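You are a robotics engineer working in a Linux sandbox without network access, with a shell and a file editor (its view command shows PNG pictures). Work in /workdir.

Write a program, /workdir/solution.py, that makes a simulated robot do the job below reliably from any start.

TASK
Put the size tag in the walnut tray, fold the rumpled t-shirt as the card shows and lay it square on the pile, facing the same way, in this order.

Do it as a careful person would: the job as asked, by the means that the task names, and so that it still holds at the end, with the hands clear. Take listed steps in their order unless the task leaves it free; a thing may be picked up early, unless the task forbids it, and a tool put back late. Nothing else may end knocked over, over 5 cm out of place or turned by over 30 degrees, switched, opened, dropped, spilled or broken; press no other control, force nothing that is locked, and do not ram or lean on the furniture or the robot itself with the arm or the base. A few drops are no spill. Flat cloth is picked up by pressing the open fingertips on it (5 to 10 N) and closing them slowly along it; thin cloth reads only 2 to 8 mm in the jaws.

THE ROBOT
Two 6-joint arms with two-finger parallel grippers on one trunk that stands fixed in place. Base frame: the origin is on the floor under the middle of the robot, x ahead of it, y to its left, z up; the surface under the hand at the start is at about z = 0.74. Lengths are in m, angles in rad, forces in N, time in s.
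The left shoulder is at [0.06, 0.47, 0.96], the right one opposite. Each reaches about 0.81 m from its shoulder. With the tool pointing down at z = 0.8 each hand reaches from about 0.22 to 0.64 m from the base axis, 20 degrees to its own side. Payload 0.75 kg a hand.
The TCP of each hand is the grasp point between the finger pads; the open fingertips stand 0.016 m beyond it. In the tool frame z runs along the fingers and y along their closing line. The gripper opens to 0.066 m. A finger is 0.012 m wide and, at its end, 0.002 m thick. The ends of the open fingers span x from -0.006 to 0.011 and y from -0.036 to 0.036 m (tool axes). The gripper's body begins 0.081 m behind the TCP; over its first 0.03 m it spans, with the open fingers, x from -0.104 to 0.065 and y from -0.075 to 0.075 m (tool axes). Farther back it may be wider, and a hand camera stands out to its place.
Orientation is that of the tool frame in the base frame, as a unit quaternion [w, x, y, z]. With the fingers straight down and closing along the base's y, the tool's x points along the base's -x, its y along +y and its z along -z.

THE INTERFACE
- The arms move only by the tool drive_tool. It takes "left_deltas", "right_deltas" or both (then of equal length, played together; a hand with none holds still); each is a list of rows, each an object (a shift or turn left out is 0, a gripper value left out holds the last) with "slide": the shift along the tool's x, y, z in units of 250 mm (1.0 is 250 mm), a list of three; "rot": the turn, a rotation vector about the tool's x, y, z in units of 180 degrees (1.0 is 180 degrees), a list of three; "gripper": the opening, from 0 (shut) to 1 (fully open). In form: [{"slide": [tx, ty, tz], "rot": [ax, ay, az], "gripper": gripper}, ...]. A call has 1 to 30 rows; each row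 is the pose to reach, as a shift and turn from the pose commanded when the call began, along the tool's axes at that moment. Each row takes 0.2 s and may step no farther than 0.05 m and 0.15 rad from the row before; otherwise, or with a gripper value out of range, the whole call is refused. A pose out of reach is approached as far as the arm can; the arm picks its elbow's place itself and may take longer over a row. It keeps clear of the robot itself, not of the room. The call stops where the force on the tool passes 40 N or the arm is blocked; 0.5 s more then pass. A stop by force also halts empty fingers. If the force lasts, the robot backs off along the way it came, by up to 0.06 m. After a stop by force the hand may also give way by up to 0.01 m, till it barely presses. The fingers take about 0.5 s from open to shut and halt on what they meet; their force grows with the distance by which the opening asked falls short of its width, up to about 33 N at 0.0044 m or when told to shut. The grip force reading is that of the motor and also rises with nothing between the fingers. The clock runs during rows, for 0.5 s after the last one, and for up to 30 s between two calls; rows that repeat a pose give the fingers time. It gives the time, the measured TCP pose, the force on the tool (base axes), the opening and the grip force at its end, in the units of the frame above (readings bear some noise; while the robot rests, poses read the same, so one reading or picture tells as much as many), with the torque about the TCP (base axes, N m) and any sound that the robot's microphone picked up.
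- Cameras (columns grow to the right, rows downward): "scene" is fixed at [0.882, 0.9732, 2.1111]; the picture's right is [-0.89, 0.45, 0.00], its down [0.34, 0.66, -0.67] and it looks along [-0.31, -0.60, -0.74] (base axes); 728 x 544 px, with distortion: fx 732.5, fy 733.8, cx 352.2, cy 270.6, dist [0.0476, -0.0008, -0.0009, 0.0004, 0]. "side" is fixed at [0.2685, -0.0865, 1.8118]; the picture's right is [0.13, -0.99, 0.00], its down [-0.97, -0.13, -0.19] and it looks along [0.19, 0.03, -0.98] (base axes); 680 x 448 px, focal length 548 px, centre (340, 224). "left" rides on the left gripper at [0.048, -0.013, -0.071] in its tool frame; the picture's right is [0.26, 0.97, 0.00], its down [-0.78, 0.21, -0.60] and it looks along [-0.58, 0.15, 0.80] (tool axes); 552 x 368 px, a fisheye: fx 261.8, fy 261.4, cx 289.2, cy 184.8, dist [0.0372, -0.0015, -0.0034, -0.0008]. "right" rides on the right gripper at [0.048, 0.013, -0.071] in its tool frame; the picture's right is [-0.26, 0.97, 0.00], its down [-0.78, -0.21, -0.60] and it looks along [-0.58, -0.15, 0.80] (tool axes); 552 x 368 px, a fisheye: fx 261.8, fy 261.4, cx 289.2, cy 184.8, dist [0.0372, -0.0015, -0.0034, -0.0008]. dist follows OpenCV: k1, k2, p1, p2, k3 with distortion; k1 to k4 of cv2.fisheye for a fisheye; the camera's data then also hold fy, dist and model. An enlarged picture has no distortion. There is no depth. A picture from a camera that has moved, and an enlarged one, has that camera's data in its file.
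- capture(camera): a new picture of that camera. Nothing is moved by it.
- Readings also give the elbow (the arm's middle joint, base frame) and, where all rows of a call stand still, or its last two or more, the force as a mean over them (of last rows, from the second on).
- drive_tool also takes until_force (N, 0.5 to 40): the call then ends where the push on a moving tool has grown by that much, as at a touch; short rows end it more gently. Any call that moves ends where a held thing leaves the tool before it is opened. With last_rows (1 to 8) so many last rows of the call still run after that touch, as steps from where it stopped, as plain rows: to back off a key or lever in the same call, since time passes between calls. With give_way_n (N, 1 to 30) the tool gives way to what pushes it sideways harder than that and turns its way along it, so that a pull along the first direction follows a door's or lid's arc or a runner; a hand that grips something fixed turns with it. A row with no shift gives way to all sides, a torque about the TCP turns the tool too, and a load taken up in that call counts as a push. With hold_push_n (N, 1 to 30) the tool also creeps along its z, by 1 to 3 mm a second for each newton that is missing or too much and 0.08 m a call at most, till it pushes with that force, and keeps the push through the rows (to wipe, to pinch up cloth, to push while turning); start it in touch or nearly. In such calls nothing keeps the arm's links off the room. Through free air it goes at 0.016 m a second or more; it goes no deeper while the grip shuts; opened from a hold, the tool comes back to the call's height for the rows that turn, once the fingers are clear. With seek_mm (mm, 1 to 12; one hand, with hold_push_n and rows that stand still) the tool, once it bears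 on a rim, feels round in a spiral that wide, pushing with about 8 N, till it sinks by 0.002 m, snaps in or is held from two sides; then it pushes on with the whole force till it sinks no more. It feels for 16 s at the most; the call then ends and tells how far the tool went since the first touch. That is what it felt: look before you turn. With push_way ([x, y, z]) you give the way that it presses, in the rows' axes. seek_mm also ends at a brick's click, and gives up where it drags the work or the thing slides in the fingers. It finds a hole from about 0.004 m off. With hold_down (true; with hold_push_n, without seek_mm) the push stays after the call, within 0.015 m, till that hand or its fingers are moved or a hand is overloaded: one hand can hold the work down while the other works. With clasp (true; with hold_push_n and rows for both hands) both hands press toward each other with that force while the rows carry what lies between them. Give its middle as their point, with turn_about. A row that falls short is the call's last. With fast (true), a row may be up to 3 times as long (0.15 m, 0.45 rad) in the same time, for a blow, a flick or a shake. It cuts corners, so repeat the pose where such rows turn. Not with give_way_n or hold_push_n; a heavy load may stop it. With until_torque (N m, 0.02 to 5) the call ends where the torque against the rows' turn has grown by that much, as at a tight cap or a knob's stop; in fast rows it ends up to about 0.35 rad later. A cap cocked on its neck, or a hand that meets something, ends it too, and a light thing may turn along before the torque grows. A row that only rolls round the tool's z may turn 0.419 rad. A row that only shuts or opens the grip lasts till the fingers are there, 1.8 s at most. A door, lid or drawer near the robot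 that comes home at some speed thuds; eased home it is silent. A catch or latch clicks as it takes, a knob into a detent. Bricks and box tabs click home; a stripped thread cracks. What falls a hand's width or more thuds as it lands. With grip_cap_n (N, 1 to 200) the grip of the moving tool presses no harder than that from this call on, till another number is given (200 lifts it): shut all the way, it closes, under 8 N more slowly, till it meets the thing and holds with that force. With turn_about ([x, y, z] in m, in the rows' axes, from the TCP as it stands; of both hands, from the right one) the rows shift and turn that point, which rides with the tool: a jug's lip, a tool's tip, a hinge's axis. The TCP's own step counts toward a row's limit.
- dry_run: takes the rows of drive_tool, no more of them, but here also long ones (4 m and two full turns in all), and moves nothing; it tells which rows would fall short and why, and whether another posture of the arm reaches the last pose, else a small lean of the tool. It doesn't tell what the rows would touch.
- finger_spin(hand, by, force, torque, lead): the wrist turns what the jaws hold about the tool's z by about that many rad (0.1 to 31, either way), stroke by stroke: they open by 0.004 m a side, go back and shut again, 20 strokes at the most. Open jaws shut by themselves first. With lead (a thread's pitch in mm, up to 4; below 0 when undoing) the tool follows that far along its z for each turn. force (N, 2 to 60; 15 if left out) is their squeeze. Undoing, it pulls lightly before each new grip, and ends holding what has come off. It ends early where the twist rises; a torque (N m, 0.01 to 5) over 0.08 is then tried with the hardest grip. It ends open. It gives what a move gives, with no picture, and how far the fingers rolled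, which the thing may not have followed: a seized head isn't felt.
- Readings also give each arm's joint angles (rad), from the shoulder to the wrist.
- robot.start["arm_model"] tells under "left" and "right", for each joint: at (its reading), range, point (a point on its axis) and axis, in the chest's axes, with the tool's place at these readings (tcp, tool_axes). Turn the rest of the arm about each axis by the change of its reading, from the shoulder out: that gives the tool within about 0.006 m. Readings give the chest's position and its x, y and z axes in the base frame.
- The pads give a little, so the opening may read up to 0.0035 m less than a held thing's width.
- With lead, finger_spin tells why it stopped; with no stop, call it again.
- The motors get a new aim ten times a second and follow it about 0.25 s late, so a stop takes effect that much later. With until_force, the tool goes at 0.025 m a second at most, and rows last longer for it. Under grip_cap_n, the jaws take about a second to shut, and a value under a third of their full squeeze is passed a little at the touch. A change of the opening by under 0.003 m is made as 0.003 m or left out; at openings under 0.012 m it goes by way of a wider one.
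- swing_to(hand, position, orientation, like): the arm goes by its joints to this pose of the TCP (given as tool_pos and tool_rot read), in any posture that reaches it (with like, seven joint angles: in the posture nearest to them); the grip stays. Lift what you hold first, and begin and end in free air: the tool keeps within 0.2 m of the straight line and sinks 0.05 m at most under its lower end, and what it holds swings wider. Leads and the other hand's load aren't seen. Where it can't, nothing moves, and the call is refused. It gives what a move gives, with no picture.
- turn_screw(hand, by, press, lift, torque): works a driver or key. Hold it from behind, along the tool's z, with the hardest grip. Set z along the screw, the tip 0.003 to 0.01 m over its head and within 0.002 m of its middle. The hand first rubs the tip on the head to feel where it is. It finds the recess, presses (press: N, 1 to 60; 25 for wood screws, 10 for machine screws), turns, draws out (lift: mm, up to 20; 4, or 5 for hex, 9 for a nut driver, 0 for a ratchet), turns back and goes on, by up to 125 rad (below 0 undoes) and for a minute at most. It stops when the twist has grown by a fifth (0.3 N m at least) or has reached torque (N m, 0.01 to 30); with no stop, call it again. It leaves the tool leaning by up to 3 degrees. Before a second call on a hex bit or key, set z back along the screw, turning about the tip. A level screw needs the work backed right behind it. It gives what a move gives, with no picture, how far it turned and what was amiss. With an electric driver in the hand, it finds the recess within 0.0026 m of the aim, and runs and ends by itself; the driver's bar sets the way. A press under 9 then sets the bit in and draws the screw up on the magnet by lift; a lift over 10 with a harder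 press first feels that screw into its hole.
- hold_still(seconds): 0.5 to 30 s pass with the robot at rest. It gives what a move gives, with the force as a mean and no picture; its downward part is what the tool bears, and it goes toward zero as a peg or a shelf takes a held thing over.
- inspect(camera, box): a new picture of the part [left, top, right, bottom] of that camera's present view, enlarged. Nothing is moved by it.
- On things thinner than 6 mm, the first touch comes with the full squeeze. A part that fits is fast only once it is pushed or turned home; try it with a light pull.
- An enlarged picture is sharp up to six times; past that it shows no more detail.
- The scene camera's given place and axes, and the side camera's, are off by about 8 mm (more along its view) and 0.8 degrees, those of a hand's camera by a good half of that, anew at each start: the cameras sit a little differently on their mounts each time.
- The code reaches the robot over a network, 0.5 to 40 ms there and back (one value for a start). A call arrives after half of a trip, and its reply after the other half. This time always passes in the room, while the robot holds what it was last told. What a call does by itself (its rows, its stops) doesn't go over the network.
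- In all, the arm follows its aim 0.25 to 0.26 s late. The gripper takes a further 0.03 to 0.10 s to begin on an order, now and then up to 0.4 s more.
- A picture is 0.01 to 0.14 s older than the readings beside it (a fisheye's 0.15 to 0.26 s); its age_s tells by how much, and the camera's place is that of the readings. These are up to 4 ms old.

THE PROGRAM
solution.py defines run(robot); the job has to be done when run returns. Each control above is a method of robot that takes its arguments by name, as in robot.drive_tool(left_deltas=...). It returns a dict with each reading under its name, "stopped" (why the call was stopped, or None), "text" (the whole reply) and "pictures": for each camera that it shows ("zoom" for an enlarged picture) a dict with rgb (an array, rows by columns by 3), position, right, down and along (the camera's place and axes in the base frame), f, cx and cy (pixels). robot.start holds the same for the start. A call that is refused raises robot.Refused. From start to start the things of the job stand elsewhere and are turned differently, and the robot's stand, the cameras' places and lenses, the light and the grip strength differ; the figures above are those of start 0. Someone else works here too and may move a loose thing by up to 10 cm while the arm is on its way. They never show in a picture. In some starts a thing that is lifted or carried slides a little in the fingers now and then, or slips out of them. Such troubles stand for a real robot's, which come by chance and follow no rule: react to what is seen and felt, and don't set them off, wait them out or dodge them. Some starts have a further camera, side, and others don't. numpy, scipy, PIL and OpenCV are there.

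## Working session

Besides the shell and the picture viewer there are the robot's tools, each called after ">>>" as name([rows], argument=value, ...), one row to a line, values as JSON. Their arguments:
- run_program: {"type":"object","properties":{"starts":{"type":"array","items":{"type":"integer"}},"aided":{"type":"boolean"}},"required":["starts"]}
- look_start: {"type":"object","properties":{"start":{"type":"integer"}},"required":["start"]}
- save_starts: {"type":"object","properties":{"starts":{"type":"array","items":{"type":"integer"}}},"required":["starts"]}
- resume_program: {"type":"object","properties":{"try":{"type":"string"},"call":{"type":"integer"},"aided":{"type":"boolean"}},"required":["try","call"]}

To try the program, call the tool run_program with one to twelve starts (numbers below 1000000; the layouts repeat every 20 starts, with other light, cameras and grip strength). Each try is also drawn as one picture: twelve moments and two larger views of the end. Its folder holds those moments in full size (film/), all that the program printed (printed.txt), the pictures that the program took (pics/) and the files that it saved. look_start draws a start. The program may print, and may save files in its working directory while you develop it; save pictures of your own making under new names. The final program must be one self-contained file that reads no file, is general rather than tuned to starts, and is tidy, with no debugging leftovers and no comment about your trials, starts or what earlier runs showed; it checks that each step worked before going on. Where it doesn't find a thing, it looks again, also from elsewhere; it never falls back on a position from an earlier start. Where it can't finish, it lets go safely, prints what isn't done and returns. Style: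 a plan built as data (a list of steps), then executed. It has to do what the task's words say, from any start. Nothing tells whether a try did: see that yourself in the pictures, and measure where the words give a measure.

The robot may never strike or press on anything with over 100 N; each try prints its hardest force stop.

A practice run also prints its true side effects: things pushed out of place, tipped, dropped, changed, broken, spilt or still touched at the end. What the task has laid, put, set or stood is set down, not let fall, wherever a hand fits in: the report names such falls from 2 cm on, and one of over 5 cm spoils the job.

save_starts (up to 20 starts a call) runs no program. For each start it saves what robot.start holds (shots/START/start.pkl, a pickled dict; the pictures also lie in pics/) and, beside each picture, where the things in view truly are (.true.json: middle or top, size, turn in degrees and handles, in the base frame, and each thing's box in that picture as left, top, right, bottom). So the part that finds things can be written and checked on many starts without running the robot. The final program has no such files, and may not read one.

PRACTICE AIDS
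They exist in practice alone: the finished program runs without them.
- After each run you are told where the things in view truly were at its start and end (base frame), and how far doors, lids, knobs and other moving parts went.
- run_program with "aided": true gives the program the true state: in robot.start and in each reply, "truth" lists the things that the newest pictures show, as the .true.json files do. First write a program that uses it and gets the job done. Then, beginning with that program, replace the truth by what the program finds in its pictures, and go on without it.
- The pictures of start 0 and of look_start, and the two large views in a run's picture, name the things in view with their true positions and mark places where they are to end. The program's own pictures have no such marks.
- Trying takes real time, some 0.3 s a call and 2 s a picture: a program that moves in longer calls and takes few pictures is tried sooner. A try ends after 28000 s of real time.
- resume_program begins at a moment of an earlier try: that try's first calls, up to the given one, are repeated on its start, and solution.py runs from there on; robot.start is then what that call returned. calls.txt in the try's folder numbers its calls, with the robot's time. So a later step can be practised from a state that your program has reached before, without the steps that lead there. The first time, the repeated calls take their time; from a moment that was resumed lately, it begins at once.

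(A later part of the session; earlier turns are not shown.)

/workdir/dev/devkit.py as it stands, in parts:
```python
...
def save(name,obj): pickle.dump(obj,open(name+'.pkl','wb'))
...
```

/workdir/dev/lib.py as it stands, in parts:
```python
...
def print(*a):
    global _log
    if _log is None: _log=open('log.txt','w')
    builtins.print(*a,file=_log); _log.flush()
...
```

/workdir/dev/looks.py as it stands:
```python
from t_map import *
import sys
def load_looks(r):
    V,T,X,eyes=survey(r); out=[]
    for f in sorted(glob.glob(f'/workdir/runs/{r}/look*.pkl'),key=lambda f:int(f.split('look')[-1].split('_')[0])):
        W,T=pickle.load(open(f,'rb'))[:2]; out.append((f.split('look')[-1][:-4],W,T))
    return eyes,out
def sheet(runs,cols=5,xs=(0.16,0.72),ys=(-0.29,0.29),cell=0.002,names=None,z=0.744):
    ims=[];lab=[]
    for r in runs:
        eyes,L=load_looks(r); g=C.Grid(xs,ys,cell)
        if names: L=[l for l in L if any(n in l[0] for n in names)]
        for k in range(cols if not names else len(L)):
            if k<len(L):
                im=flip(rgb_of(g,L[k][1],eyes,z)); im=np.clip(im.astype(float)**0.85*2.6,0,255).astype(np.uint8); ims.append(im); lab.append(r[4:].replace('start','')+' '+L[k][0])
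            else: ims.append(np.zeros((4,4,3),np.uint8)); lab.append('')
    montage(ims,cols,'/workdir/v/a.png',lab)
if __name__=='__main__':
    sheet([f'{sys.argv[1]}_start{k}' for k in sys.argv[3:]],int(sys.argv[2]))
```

```bash
cd /workdir/dev; cat t_reach.py | head -60; cat t_map.py; cat ../runs/019_start2/log.txt | cut -c1-330 | tail -32
```

```text
from t_plan import *
b=body()
print('left hand: most negative y'); xs=np.arange(0.24,0.7,0.04); print('x     ',xs)
print('pinch ',np.array([min([y for y in np.arange(-0.3,0.3,0.005) if len(level_poses(b,'left',vec(x,y),TABLE,0,0.5)[0])] or [9]) for x in xs]))
for z in (0.77,0.81,0.9,1.0,1.1):
    print('z',z,np.array([min([y for y in np.arange(-0.4,0.3,0.01) if b.eased('left',pose_at((x,y),z,-1.0),0) is not None] or [9]) for x in xs]))
for xn in (0.28,0.31):
  for far in HANDS:
    for ridge in (0,1.57):
      out=[]
      for y in np.arange(-0.24,0.241,0.04):
        sp={h:(vec(xn+0.024+0.137*(h==far),y),ridge) for h in HANDS}; P=pinch_poses(b,sp,TABLE,0.5)
        out.append('   -    ' if P is None else '%.1f/%.1f '%(max(abs(wrap(p[3]-ridge,np.pi)) for p in P.values()),max(np.linalg.norm(p[4:]) for p in P.values())))
      print(xn,far[0],ridge,''.join(out))
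print(np.arange(-0.24,0.241,0.04))
from t_cal import *
import os,glob
def survey(r):
    f=f'/workdir/runs/{r}/cal.pkl'
    if not os.path.exists(f):
        if r.startswith('011'): arms,V,T=views_of(r)
        else: V,T=pickle.load(open(f'/workdir/runs/{r}/survey.pkl','rb'))[:2]
        F={h:C.clear_field([v for v in V if v.hand==h]) for h in C.HANDS}; X=C.calibrate(V,F); pickle.dump((V,T,X),open(f,'wb'))
    V,T,X=pickle.load(open(f,'rb'))
    return V,T,X,{h:C.Eye([v for v in V if v.hand==h]) for h in C.HANDS}
def rgb_of(grid,V,eyes,z=0.742):
    L=[grid.sample(v,v.rgb,z,eyes[v.hand].field) for v in V]; w=np.array([np.where(s>0.5,s,0)**24 for _,s in L])
    return ((np.array([l for l,_ in L])*w[...,None]).sum(0)/(w.sum(0)[...,None]+1e-20)).astype(np.uint8)
def flip(a): return np.ascontiguousarray(a[::-1,::-1])
def pix(grid,P): return np.round((np.array(grid.xy.shape[:2])-1-(np.asarray(P)[...,:2]-grid.origin)/grid.cell)[...,::-1]).astype(np.int32)
def edge(im,m,col): m=flip(m).astype(np.uint8); im[(m>0)&(cv2.erode(m,np.ones((3,3)))==0)]=col
if __name__=='__main__':
    ims=[]
    for r in ['014_start20','011_start6','011_start27','011_start12']:
        V,T,X,eyes=survey(r); g=C.Grid((0.12,0.9),(-0.72,0.6),0.003); t0=time.time(); ch=C.Chart(g,V,eyes,0.742); print(r,len(X),eyes['left'].table,eyes['right'].table,time.time()-t0)
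        im=flip(rgb_of(g,V,eyes)); edge(im,ch.footprint,(255,0,255)); ims.append(im)
        ims.append(flip(np.clip(128+np.dstack([ch.green*250,ch.green*250,ch.blue*300]),0,255).astype(np.uint8)))
        ims.append(flip(np.clip(200+ch.light*120,0,255).astype(np.uint8)))
    montage(ims,3,'../v/a.png')
poses {'left': array([0.64  , 0.1745, 0.757 , 0.2362, 0.4667, 0.1123]), 'right': array([0.341 , 0.1024, 0.7571, 0.3074, 0.3812, 0.1211])}
press {'left': (array([ 0.0018, -0.0041,  0.005 ]), 0.007, [2.1, -2.9, 8.8]), 'right': (array([0.001 , 0.001 , 0.0019]), 0.0039, [1.1, 4.8, 6.2])}
pinch 73.7 {'left': (0.0053, array([ 0.0021, -0.0051,  0.0054])), 'right': (0.0028, array([0.0031, 0.0006, 0.0017]))}
laid True [0.0028, 0.0024] {'left': array([ 0.0098, -0.0048,  0.004 ,  0.0067,  0.0172, -0.0184]), 'right': array([ 0.0056,  0.002 ,  0.0026, -0.0101,  0.0069,  0.0055])}
== fold1 t 93.8 own [[0.478, 0.146, 0.749], [0.235, 0.185, 0.745], [0.383, -0.041, 0.741], [0.58, -0.065, 0.747]] neck [0.332, -0.139, 0.742] open 0.67 top 0.773
fold2 1 -87.49173956168298 [0.4322 0.1932] [ 0.4454 -0.1091] neck w [0.1954 0.0734]
poses {'left': array([ 0.4322,  0.1932,  0.756 , -1.5395,  0.    , -0.    ]), 'right': array([ 0.4454, -0.1091,  0.756 ,  1.6525, -0.    ,  0.    ])}
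press {'left': (array([ 0.0019, -0.0036,  0.0031]), 0.0051, [-2.1, 2.1, 11.4]), 'right': (array([0.0014, 0.0015, 0.0019]), 0.0039, [1.6, 1.5, 10.0])}
pinch 104.5 {'left': (0.007, array([ 0.0024, -0.0041,  0.003 ])), 'right': (0.0046, array([0.0006, 0.0025, 0.0017]))}
swung True [0.0028, 0.0046] {'left': array([-0.0036, -0.0008,  0.0023,  0.0069, -0.0041, -0.003 ]), 'right': array([-0.0017, -0.0003,  0.0023, -0.003 , -0.003 ,  0.0001])}
== strip t 115.5 own [[0.462, 0.123, 0.758], [0.24, 0.186, 0.747], [0.383, -0.042, 0.741], [0.378, -0.072, 0.741]] neck [0.347, -0.144, 0.742] open 0.52 top 0.774
box [0.3549 0.0468] -90.1093109463559 [0.3711 0.1939] [0.3879 0.2721] neck [ 0.1908 -0.0075]
poses {'left': array([0.421 , 0.107 , 0.756 , 0.0118, 0.    , 0.    ]), 'right': array([0.2841, 0.1063, 0.7571, 0.1931, 0.3141, 0.0614])}
press {'left': (array([ 0.0026, -0.0033,  0.0045]), 0.0065, [0.9, -1.0, 15.3]), 'right': (array([0.0028, 0.0015, 0.0031]), 0.0051, [-3.3, -11.8, 8.3])}
pinch 127.7 {'left': (0.0066, array([ 0.0035, -0.0024,  0.0047])), 'right': (0.0018, array([0.0038, 0.0041, 0.0028]))}
swung True [0.0021, 0.0021] {'left': array([-0.0024, -0.0063, -0.0022, -0.0084, -0.0018, -0.0006]), 'right': array([ 0.0045, -0.0024,  0.0022, -0.0024,  0.0059,  0.0517])}
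== tuck t 141.8 own [[0.518, -0.005, 0.747], [0.261, 0.037, 0.745], [0.37, -0.029, 0.741], [0.385, -0.046, 0.741]] neck [0.352, -0.115, 0.742] open 0.37 top 0.786
box [0.3586 0.0114] -91.34177687084188 [0.2403 0.2154] [0.2558 0.2689] neck [ 0.1265 -0.0037]
poses {'left': array([ 0.2707, -0.0841,  0.7566, -0.0043,  0.12  , -0.0005]), 'right': array([ 0.4413, -0.088 ,  0.7564, -0.012 , -0.08  ,  0.001 ])}
press {'left': (array([ 0.0012, -0.0022,  0.0031]), 0.0051, [0.9, -5.6, 12.4]), 'right': (array([0.0023, 0.0016, 0.0024]), 0.0044, [-3.8, -5.0, 9.0])}
pinch 153.5 {'left': (0.0056, array([ 0.0029, -0.001 ,  0.0029])), 'right': (0.0038, array([0.0013, 0.005 , 0.0027]))}
roll 0.21156799276174204 0.038804394421481675
swung True [0.0053, 0.001] {'left': array([0.0042, 0.0019, 0.004 , 0.0019, 0.0052, 0.0038]), 'right': array([ 0.0056,  0.0011,  0.0068, -0.0013,  0.0723,  0.1292])}
== packet t 169.4 own [[0.52, -0.008, 0.748], [0.261, 0.035, 0.749], [0.205, 0.119, 0.741], [0.507, 0.128, 0.741]] neck [0.361, -0.014, 0.752] open 0.35 top 0.787
box [0.3569 0.0746] -87.0316608693371 [0.1722 0.3094] [0.1942 0.3186] neck [ 0.0887 -0.0004]
poses {'left': array([ 0.4873,  0.0229,  0.7569, -0.1047,  0.1989, -0.0209]), 'right': array([ 0.2338,  0.0092,  0.757 ,  0.031 , -0.2799, -0.0087])}
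press {'left': (array([ 0.0027, -0.0025,  0.0048]), 0.0068, [0.7, -0.5, 9.7]), 'right': (array([0.0018, 0.001 , 0.0002]), 0.0022, [1.6, 1.7, 2.9])}
press {'right': (array([ 0.0016,  0.0014, -0.0006]), 0.0032, [0.5, -2.0, 6.6])}
pinch 177.6 {'left': (0.0056, array([ 0.0042, -0.0012,  0.0045])), 'right': (0.0021, array([ 0.0012,  0.003 , -0.0008]))}
laid True [0.0049, 0.0018] {'left': array([-0.0024,  0.0001,  0.0018, -0.0018,  0.1061, -0.0545]), 'right': array([-0.0024,  0.0073,  0.0074,  0.0046,  0.0072,  0.016 ])}
== carried t 194.4 own [[0.531, 0.094, 0.749], [0.466, -0.032, 0.752], [0.425, -0.225, 0.794], [0.43, 0.096, 0.741]] neck [0.544, -0.059, 0.742] open 0.34 top 0.8
real 1706
```

```bash
cd /workdir/dev; for r in 015 017 018; do for d in ../runs/${r}_*; do echo -n "$(basename $d): "; ls $d | grep -E '^(look|pile)' | sort -V | sed 's/.pkl//;s/look//' | tr '\n' ' '; echo; done; done; cat exp018.py | tail -30
```

```text
015_start11: 1_pass1 2_spread 3_left 4_right 5_hem 
015_start13: 1_pass1 2_spread 3_left 4_right 5_hem 
015_start26: 1_pass1 2_spread 3_left 4_right 5_hem 
015_start28: 1_pass1 2_spread 3_left 4_right 5_hem 
015_start31: 1_pass1 2_spread 3_left 
015_start33: 1_pass1 2_spread 3_left 4_right 5_hem 
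015_start46: 1_pass1 2_spread 3_left 4_right 5_hem 
015_start48: 1_pass1 2_spread 
015_start51: 1_pass1 2_spread 3_left 4_right 5_hem 
015_start53: 1_pass1 2_spread 3_left 4_right 5_hem 
015_start6: 1_pass1 2_spread 3_left 
015_start8: 1_pass1 
017_start11: 
017_start13: 1_pass1 2_shoulders 3_hempass 4_strip 
017_start16: pile1_start pile2_left pile3_near pile4_right+spin pile5_far pile6_drag pile7_slant 
017_start2: pile1_start pile2_left pile3_near pile4_right+spin pile5_far pile6_drag pile7_slant 
017_start28: 1_pass1 2_shoulders 
017_start29: 
017_start31: 
017_start33: 1_pass1 2_shoulders 3_strip 4_hem 5_turn1 6_turn2 pile7_lift 
017_start48: 
017_start53: 1_pass1 2_sidepass 3_hempass 
017_start8: 1_pass1 2_shoulders 3_hempass 4_strip 5_hem 6_turn1 
017_start9: 1_pass1 
018_start11: 1_pass1 2_spread 3_fold1 4_strip 5_packet 6_again 
018_start13: 1_pass1 2_spread 3_fold1 4_strip 5_packet 6_again 
018_start18: 1_pass1 2_spread 3_fold1 4_strip 5_packet 6_again 
018_start19: 1_pass1 2_spread 3_fold1 4_strip 5_packet 6_again 
018_start28: 1_pass1 2_spread 3_fold1 4_strip 5_packet 6_again 
018_start33: 1_pass1 2_spread 3_fold1 4_strip 5_packet 6_again 
018_start38: 1_pass1 2_shoulders 
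018_start53: 1_pass1 2_spread 3_fold1 4_strip 5_packet 6_again 
018_start7: 1_pass1 2_spread 3_fold1 4_strip 5_packet 6_again 
018_start73: 1_pass1 2_shoulders 3_left 4_strip 
018_start8: 1_pass1 2_spread 3_fold1 4_strip 5_packet 6_again 
018_start9: 1_pass1 2_spread 3_fold1 4_strip 5_packet 6_again 
    def fold2(s,P,W=0.188):
        b=s.b; o=s.o; ys=np.linspace(np.percentile(o[:,1],22),np.percentile(o[:,1],78),25); xs=[o[np.abs(o[:,1]-y)<0.004,0].min() for y in ys]; m,c=np.polyfit(ys,xs,1); y=ys.mean()
        F=Box((m*y+c,y),heading((-m,-1)),(1,1)); a,t=s.line_ends(F,W,0.022,0.016); log('fold2',np.degrees(F.angle),np.round(np.array(xs)-m*ys-c,3)[::4],a,t,'neck w',F.local(s.marks()[1]))
        pinch(b,{'left':(a,F.angle),'right':(t,F.angle)},grip=P['g']); d=F.axes[1]; Wy={}; H={'left':P['H'],'right':0.16}; D=np.linalg.norm(a-t)
        for h,p in (('left',a),('right',t)):
            q=b.aim(h); Wy[h]=[]
            for f,down in ((0.25,0),(0.6,0),(1,0),(0.6,1),(0.25,1),(0,1)):
                dh=f*(0.16-P['H'])*1.3; shrink=(D-np.sqrt(D*D-dh*dh))/2
                Wy[h].append(pose_at(p-d*(f*H[h]*0.85+(0.012 if down and f else 0)+(0 if f else 0.006))-SIGN[h]*F.axes[0]*(P['t']-shrink),0.76+f*H[h],q[3],q[4:]-(d*P['tilt']*0.7*(1-f) if down else 0)))
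        b.move(Wy,step=0.035); log('laid2',[b.opening(h) for h in HANDS],{h:b.pose(h)-Wy[h][-1] for h in HANDS}); s.release(d,P['wipe'])
    def mid(s,xn,P,Ln=0.227):
        b=s.b; B=s.strip(); L=B.local(s.o); hi=L[:,0].max(); log('strip',B.middle,np.degrees(B.angle),B.size,np.ptp(L,axis=0),'neck',B.local(s.marks()[1])); w=B.size[1]/2-0.02
        pinch(b,{h:(B.world(hi-Ln,SIGN[h]*w),B.angle+np.pi/2) for h in HANDS},grip=P['g']+0.05,turning=1.57)
        lay(b,vec(xn,s.y0),0,0.215,stretch=P['t']/2,tilt=P['tilt'],limit=s.limit,low=0.024); s.release(vec(-1,0),P['wipe']*0.7,0.4)
    def again(s,xn,P):
        b=s.b; B=s.packet(); w=B.size[1]/2-0.02
        pinch(b,{h:(B.world(-B.size[0]/2+P['in'],SIGN[h]*w),B.angle+np.pi/2) for h in HANDS},grip=0.65)
        lay(b,vec(xn,s.y0),0,0.21,stretch=P['t']/2,tilt=P['tilt'],limit=s.limit,low=0.024); s.release(vec(-1,0),P['wipe']*0.7,0.4)
@guarded
def run(r):
    K=startno(); x=U(r); x.survey(); x.y0={11:0.04,1:0.06,18:-0.04,0:-0.04,6:-0.02,19:-0.02}.get(K%20,0.0); x.limit={8:0.625,7:0.62,6:0.635,11:0.645}.get(K%20,0.68)
    base=dict(a=0.125,t=0.003,tilt=0.45,wipe=0.03,g=0.5,H=0.16,kind='U'); base['in']=0.014
    P=dict(base,**{13:{},33:dict(wipe=0),53:dict(wipe=0,tilt=0),8:dict(H=0.09),28:dict(g=0.35,t=0.0),7:dict(a=0.14,t=0.007),9:dict(H=0.09,g=0.65),19:dict(a=0.11,tilt=0.7,wipe=0),11:dict(t=0.007,tilt=0),18:dict(g=0.35,tilt=0.7,H=0.09),73:dict(kind='F'),38:dict(kind='F')}[K]); log(P)
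    xn=max(0.3,x.edge+0.025)
    x.p1(0.265); x.look('pass1')
    if P['kind']=='U':
        x.spread(max(0.285,x.edge+0.012),P['a'],P); x.look('spread'); x.fold1(xn,P); x.look('fold1'); x.fold2(P); x.look('strip'); x.mid(xn,P); x.look('packet',z=0.752); x.again(xn+0.02,P); x.look('again',z=0.752)
    else:
        x.shoulders(0.255,0.125); x.look('shoulders'); F=x.frame(); x.side(F,'left'); x.look('left'); x.side(F,'right'); x.look('strip'); x.hem(); x.look('hem',z=0.752)
        x.turn((0.43,x.y0),-np.pi/2,1,inset=0.014,grip=0.65); x.look('turn1',z=0.752); x.turn((xn,x.y0),0,-1,swap=True,inset=0.014,grip=0.65); x.look('turn2',z=0.752)
```

```bash
cd /workdir/dev; python3 looks.py 019 6 2 7 9; ls ../runs/019_start2 ../runs/019_start2/film ../runs/019_start2/pics | head -80
```

```text
../runs/019_start2:
cal.pkl
calls.txt
film
film.png
log.txt
look1_pass1.pkl
look2_fold1.pkl
look3_strip.pkl
look4_tuck.pkl
look5_packet.pkl
look6_carried.pkl
pics
printed.txt
solution.py

../runs/019_start2/film:
00_0s.png
01_12s.png
02_44s.png
03_60s.png
04_74s.png
05_87s.png
06_105s.png
07_120s.png
08_135s.png
09_153s.png
10_183s.png
11_195s.png

../runs/019_start2/pics:
000_left.json
000_left.png
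000_right.json
000_right.png
000_scene.json
000_scene.png
000_side.json
000_side.png
002_left.json
002_left.png
003_right.json
003_right.png
005_left.json
005_left.png
006_right.json
006_right.png
009_left.json
009_left.png
010_right.json
010_right.png
012_left.json
012_left.png
013_right.json
013_right.png
015_left.json
015_left.png
016_right.json
016_right.png
019_left.json
019_left.png
020_right.json
020_right.png
022_left.json
022_left.png
023_right.json
023_right.png
025_left.json
025_left.png
026_right.json
026_right.png
029_left.json
029_left.png
030_right.json
030_right.png
044_left.json
044_left.png
045_right.json
045_right.png
047_left.json
```

View /workdir/v/a.png

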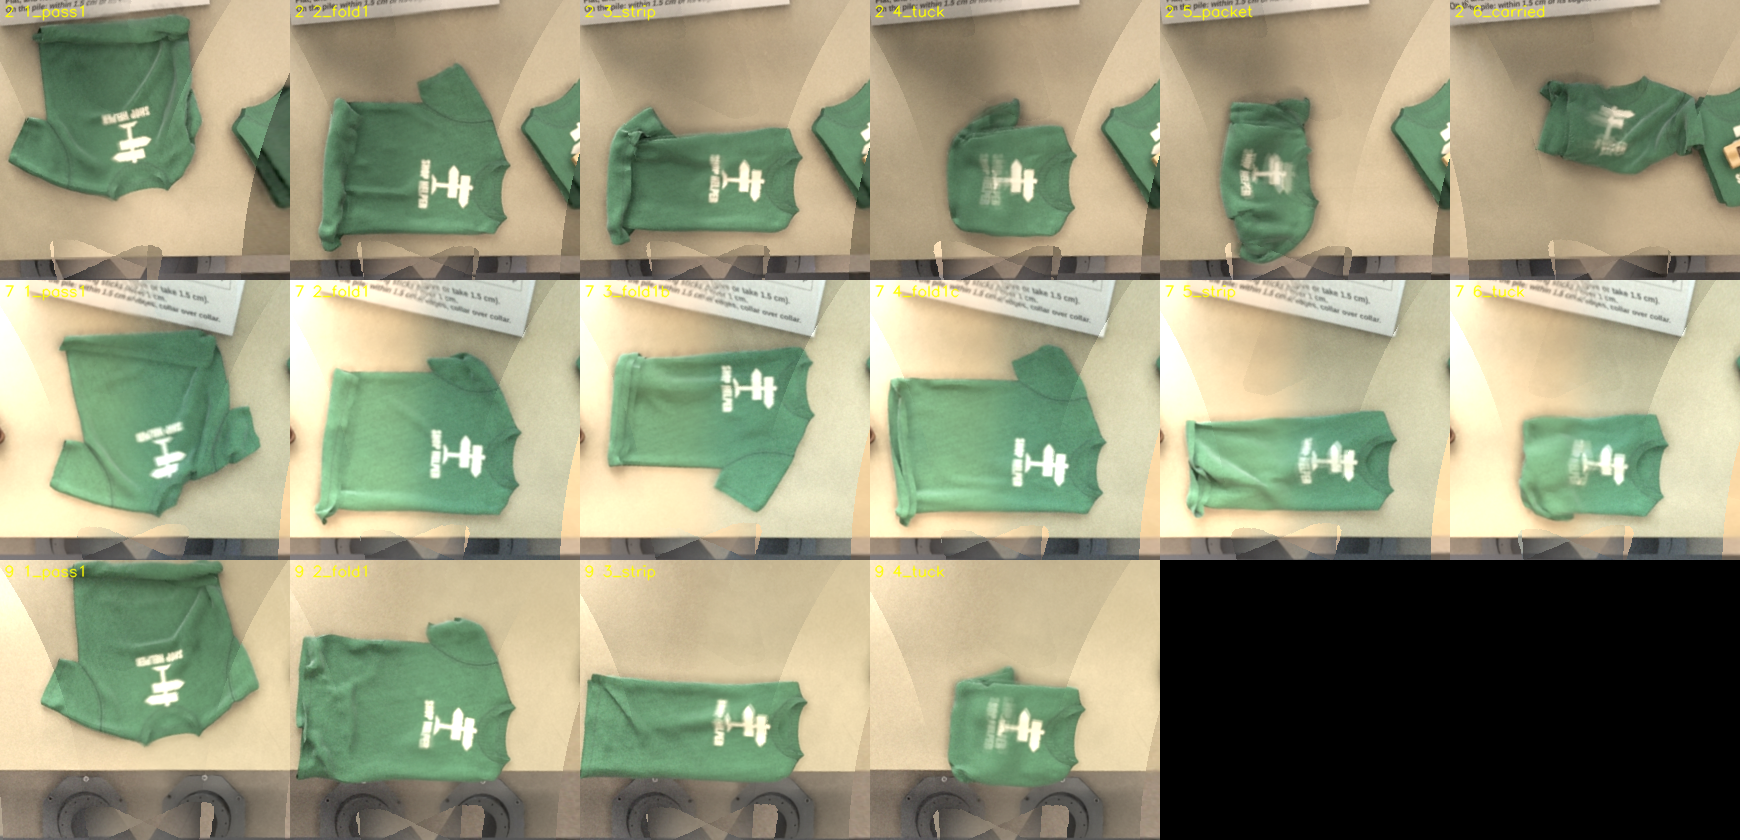

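```bash
cd /workdir/dev; python3 looks.py 018 6 13 8 7 9 11 73
```

```text
(no output)
```

View /workdir/v/a.png

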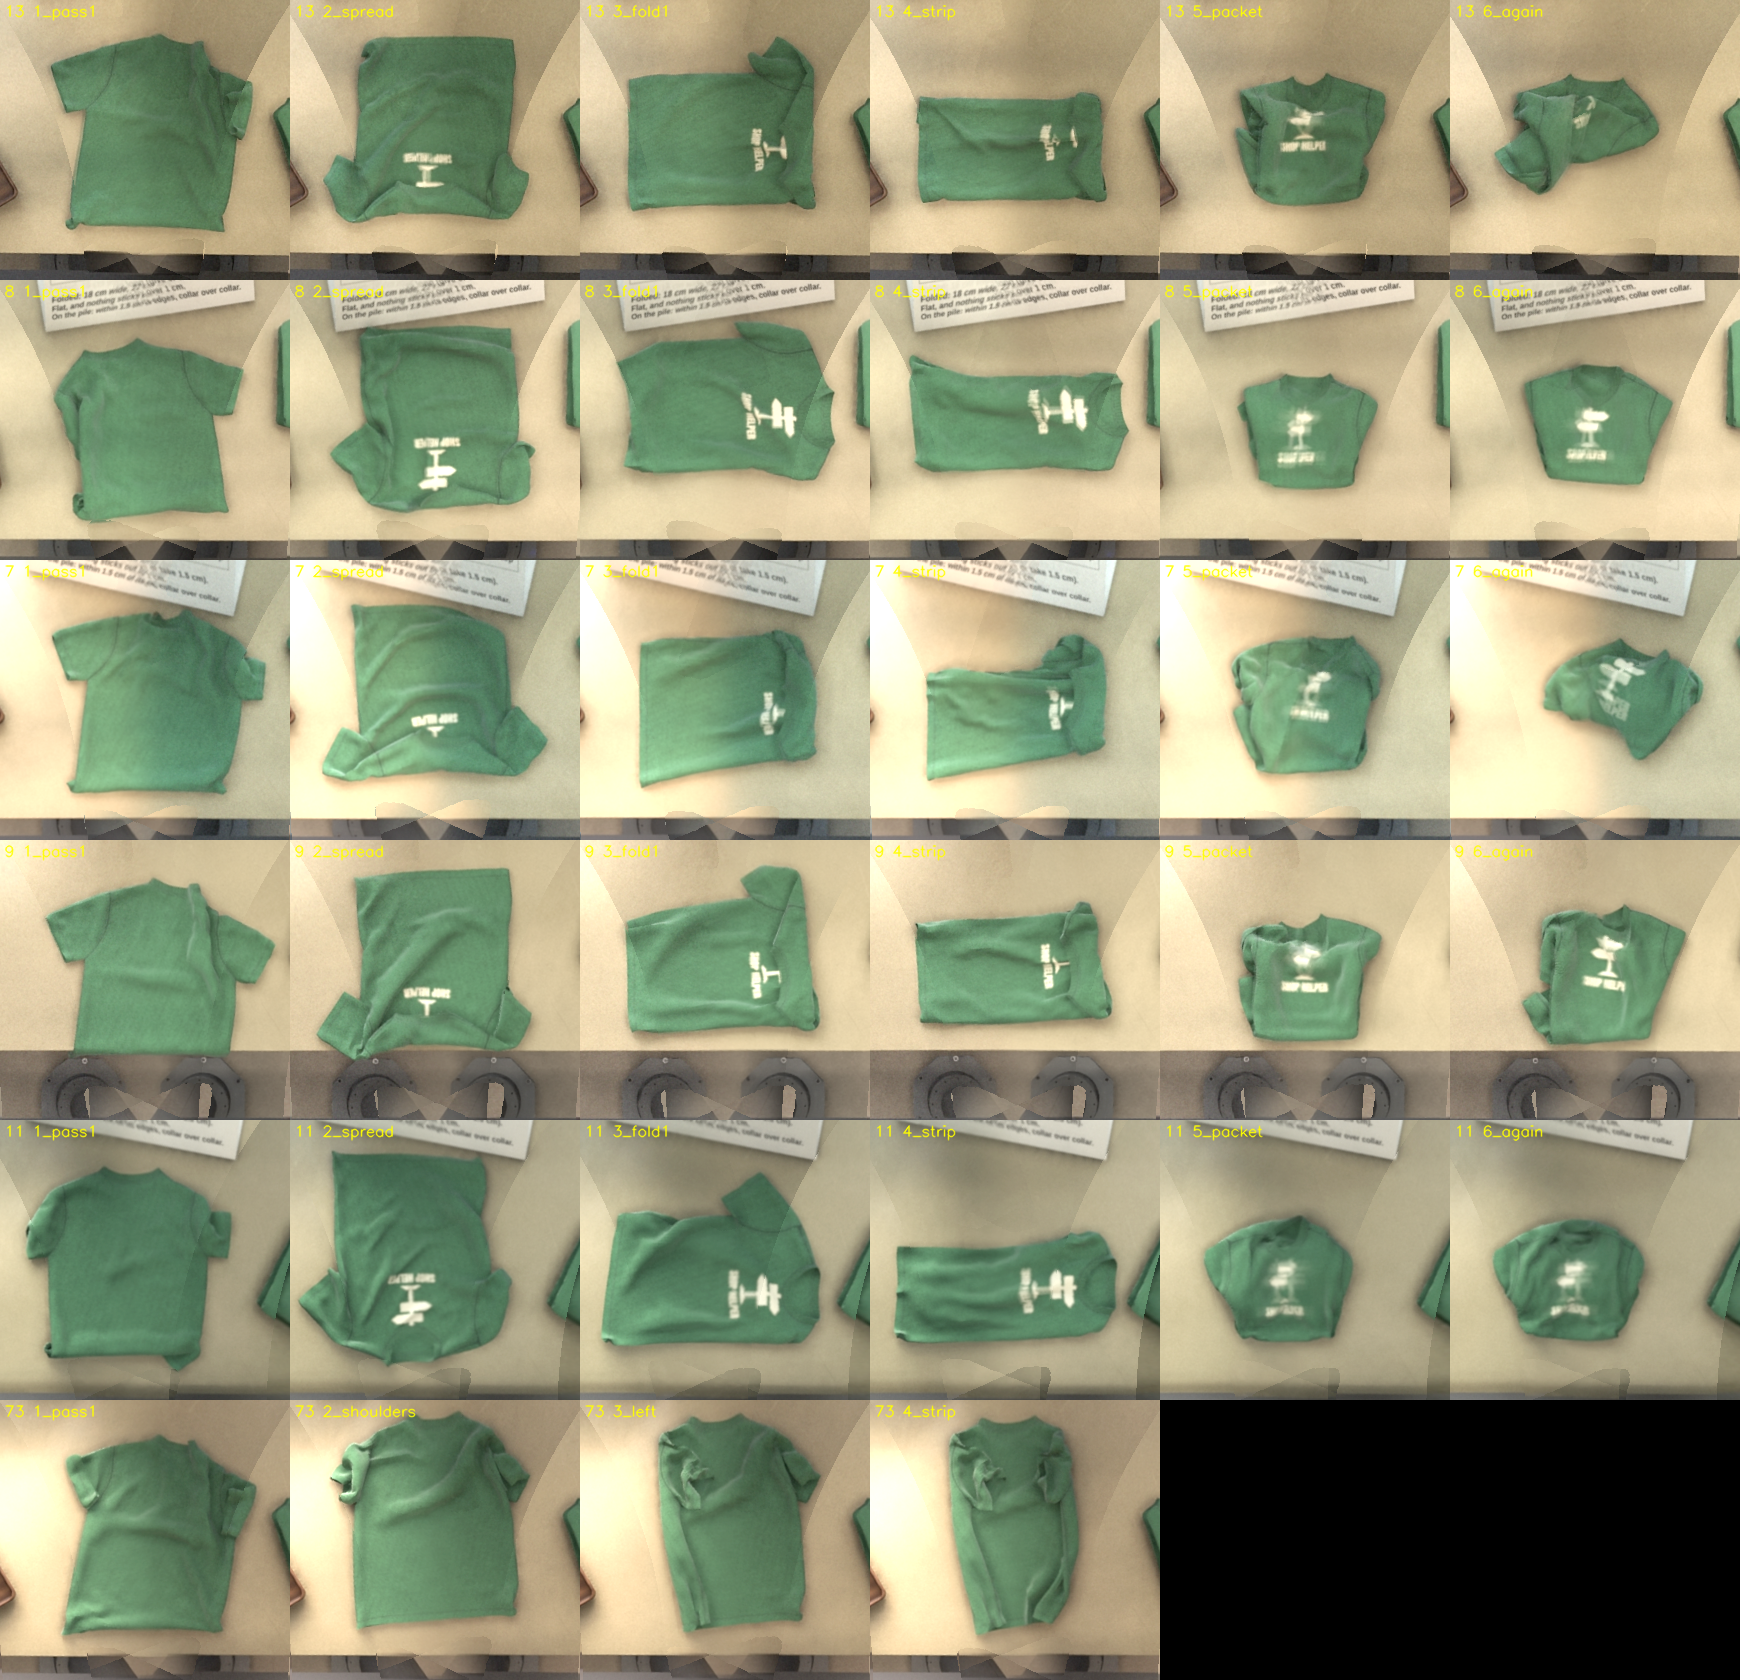

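```bash
cd /workdir; python3 -c "
from PIL import Image
import glob
a=Image.open('runs/019_start8/pics/000_scene.png'); print(a.size)
fs=sorted(glob.glob('runs/019_start8/film/*'))+sorted(glob.glob('runs/019_start28/film/*')); print(fs)
ims=[Image.open(f).convert('RGB') for f in (fs[10],fs[11],fs[22],fs[23])]; print(ims[0].size)
W,H=ims[0].size; o=Image.new('RGB',(2*W,2*H))
for i,m in enumerate(ims): o.paste(m,((i%2)*W,(i//2)*H))
o.save('v/a.png')
"; grep -h -B3 "other arm" runs/016_start13/log.txt runs/017_start28/log.txt runs/017_start33/log.txt | cut -c1-260 | head -40
```

```text
(728, 544)
['runs/019_start8/film/00_0s.png', 'runs/019_start8/film/01_12s.png', 'runs/019_start8/film/02_50s.png', 'runs/019_start8/film/03_66s.png', 'runs/019_start8/film/04_80s.png', 'runs/019_start8/film/05_91s.png', 'runs/019_start8/film/06_114s.png', 'runs/019_start8/film/07_126s.png', 'runs/019_start8/film/08_144s.png', 'runs/019_start8/film/09_162s.png', 'runs/019_start8/film/10_195s.png', 'runs/019_start8/film/11_211s.png', 'runs/019_start28/film/00_0s.png', 'runs/019_start28/film/01_11s.png', 'runs/019_start28/film/02_37s.png', 'runs/019_start28/film/03_52s.png', 'runs/019_start28/film/04_67s.png', 'runs/019_start28/film/05_82s.png', 'runs/019_start28/film/06_88s.png', 'runs/019_start28/film/07_103s.png', 'runs/019_start28/film/08_117s.png', 'runs/019_start28/film/09_133s.png', 'runs/019_start28/film/10_152s.png', 'runs/019_start28/film/11_166s.png']
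(640, 400)
0.15 every row is in reach
0.1 every row is in reach
0.07 every row is in reach
0.05 left hand would fall short: row 2 (row 2: the arm would meet the other arm; short by 0.013 m and 0.0 rad; another posture of the arm reaches the last pose)
right hand would fall short: row 2 (row 2: the arm would meet the other arm; short by 0.013 m and 0.0 rad; another posture of the arm reaches the last pose)
--
laid {'right': array([-0.001 ,  0.0037,  0.0029,  0.0059,  0.0095,  0.0047]), 'left': array([ 0.0011, -0.002 ,  0.0058,  0.0008,  0.4136, -0.3598])} [0.0023, 0.0022]
side right {'left': array([0.029 , 0.1469]), 'right': array([0.3   , 0.1823])}
poses {'left': array([ 0.2906, -0.145 ,  0.7567, -0.5037,  0.4904, -0.2703]), 'right': array([ 0.5676, -0.186 ,  0.7564,  0.009 ,  0.08  ,  0.0007])}
  note 98.8 ['left hand out of reach, approached as far as the arm can: row 2 (row 2: the arm would meet the other arm; short by 0.017 m and 0.087 rad)']
  STOPPED drive_tool 101.2 stopped in row 9 (left hand): the arm was blocked (arm near the other arm); the commanded pose is now the measured one
  note 101.2 ['left hand out of reach, approached as far as the arm can: row 9 (row 9: the arm would meet the other arm; short by 0.003 m and 0.07 rad)', 'right hand out of reach, approached as far as the arm can: row 9 (row 9: the arm would meet the other arm
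  STOPPED drive_tool 102.4 stopped in row 4 (left hand): the arm was blocked (arm near the other arm); the commanded pose is now the measured one
--
laid {'right': array([-0.0003,  0.0021, -0.0023,  0.0056,  0.0062, -0.0048]), 'left': array([ 0.0011, -0.0019,  0.0012, -0.0008,  0.1791, -0.2379])} [0.0029, 0.0055]
side right {'left': array([0.024 , 0.1427]), 'right': array([0.3   , 0.1608])}
poses {'left': array([ 0.2958, -0.1352,  0.7567, -0.3899,  0.518 , -0.2128]), 'right': array([ 0.5782, -0.148 ,  0.7566,  0.0545,  0.1198,  0.0065])}
  STOPPED drive_tool 93.2 stopped in row 9 (left hand): the arm was blocked (arm near the other arm); the commanded pose is now the measured one
  STOPPED drive_tool 95.7 stopped in row 9 (left hand): the arm was blocked (hand on the other arm); the commanded pose is now the measured one
  STOPPED drive_tool 99.0 stopped in row 13 (left hand): the arm was blocked (hand on the other arm); the commanded pose is now the measured one
pinch 100.3 {'left': (0.0, array([0.2037, 0.1688, 0.0637])), 'right': (0.0, array([-0.1517,  0.1047,  0.0533]))}
  STOPPED drive_tool 102.3 stopped in row 7 (left hand): the arm was blocked (hand on the other arm); the commanded pose is now the measured one
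```

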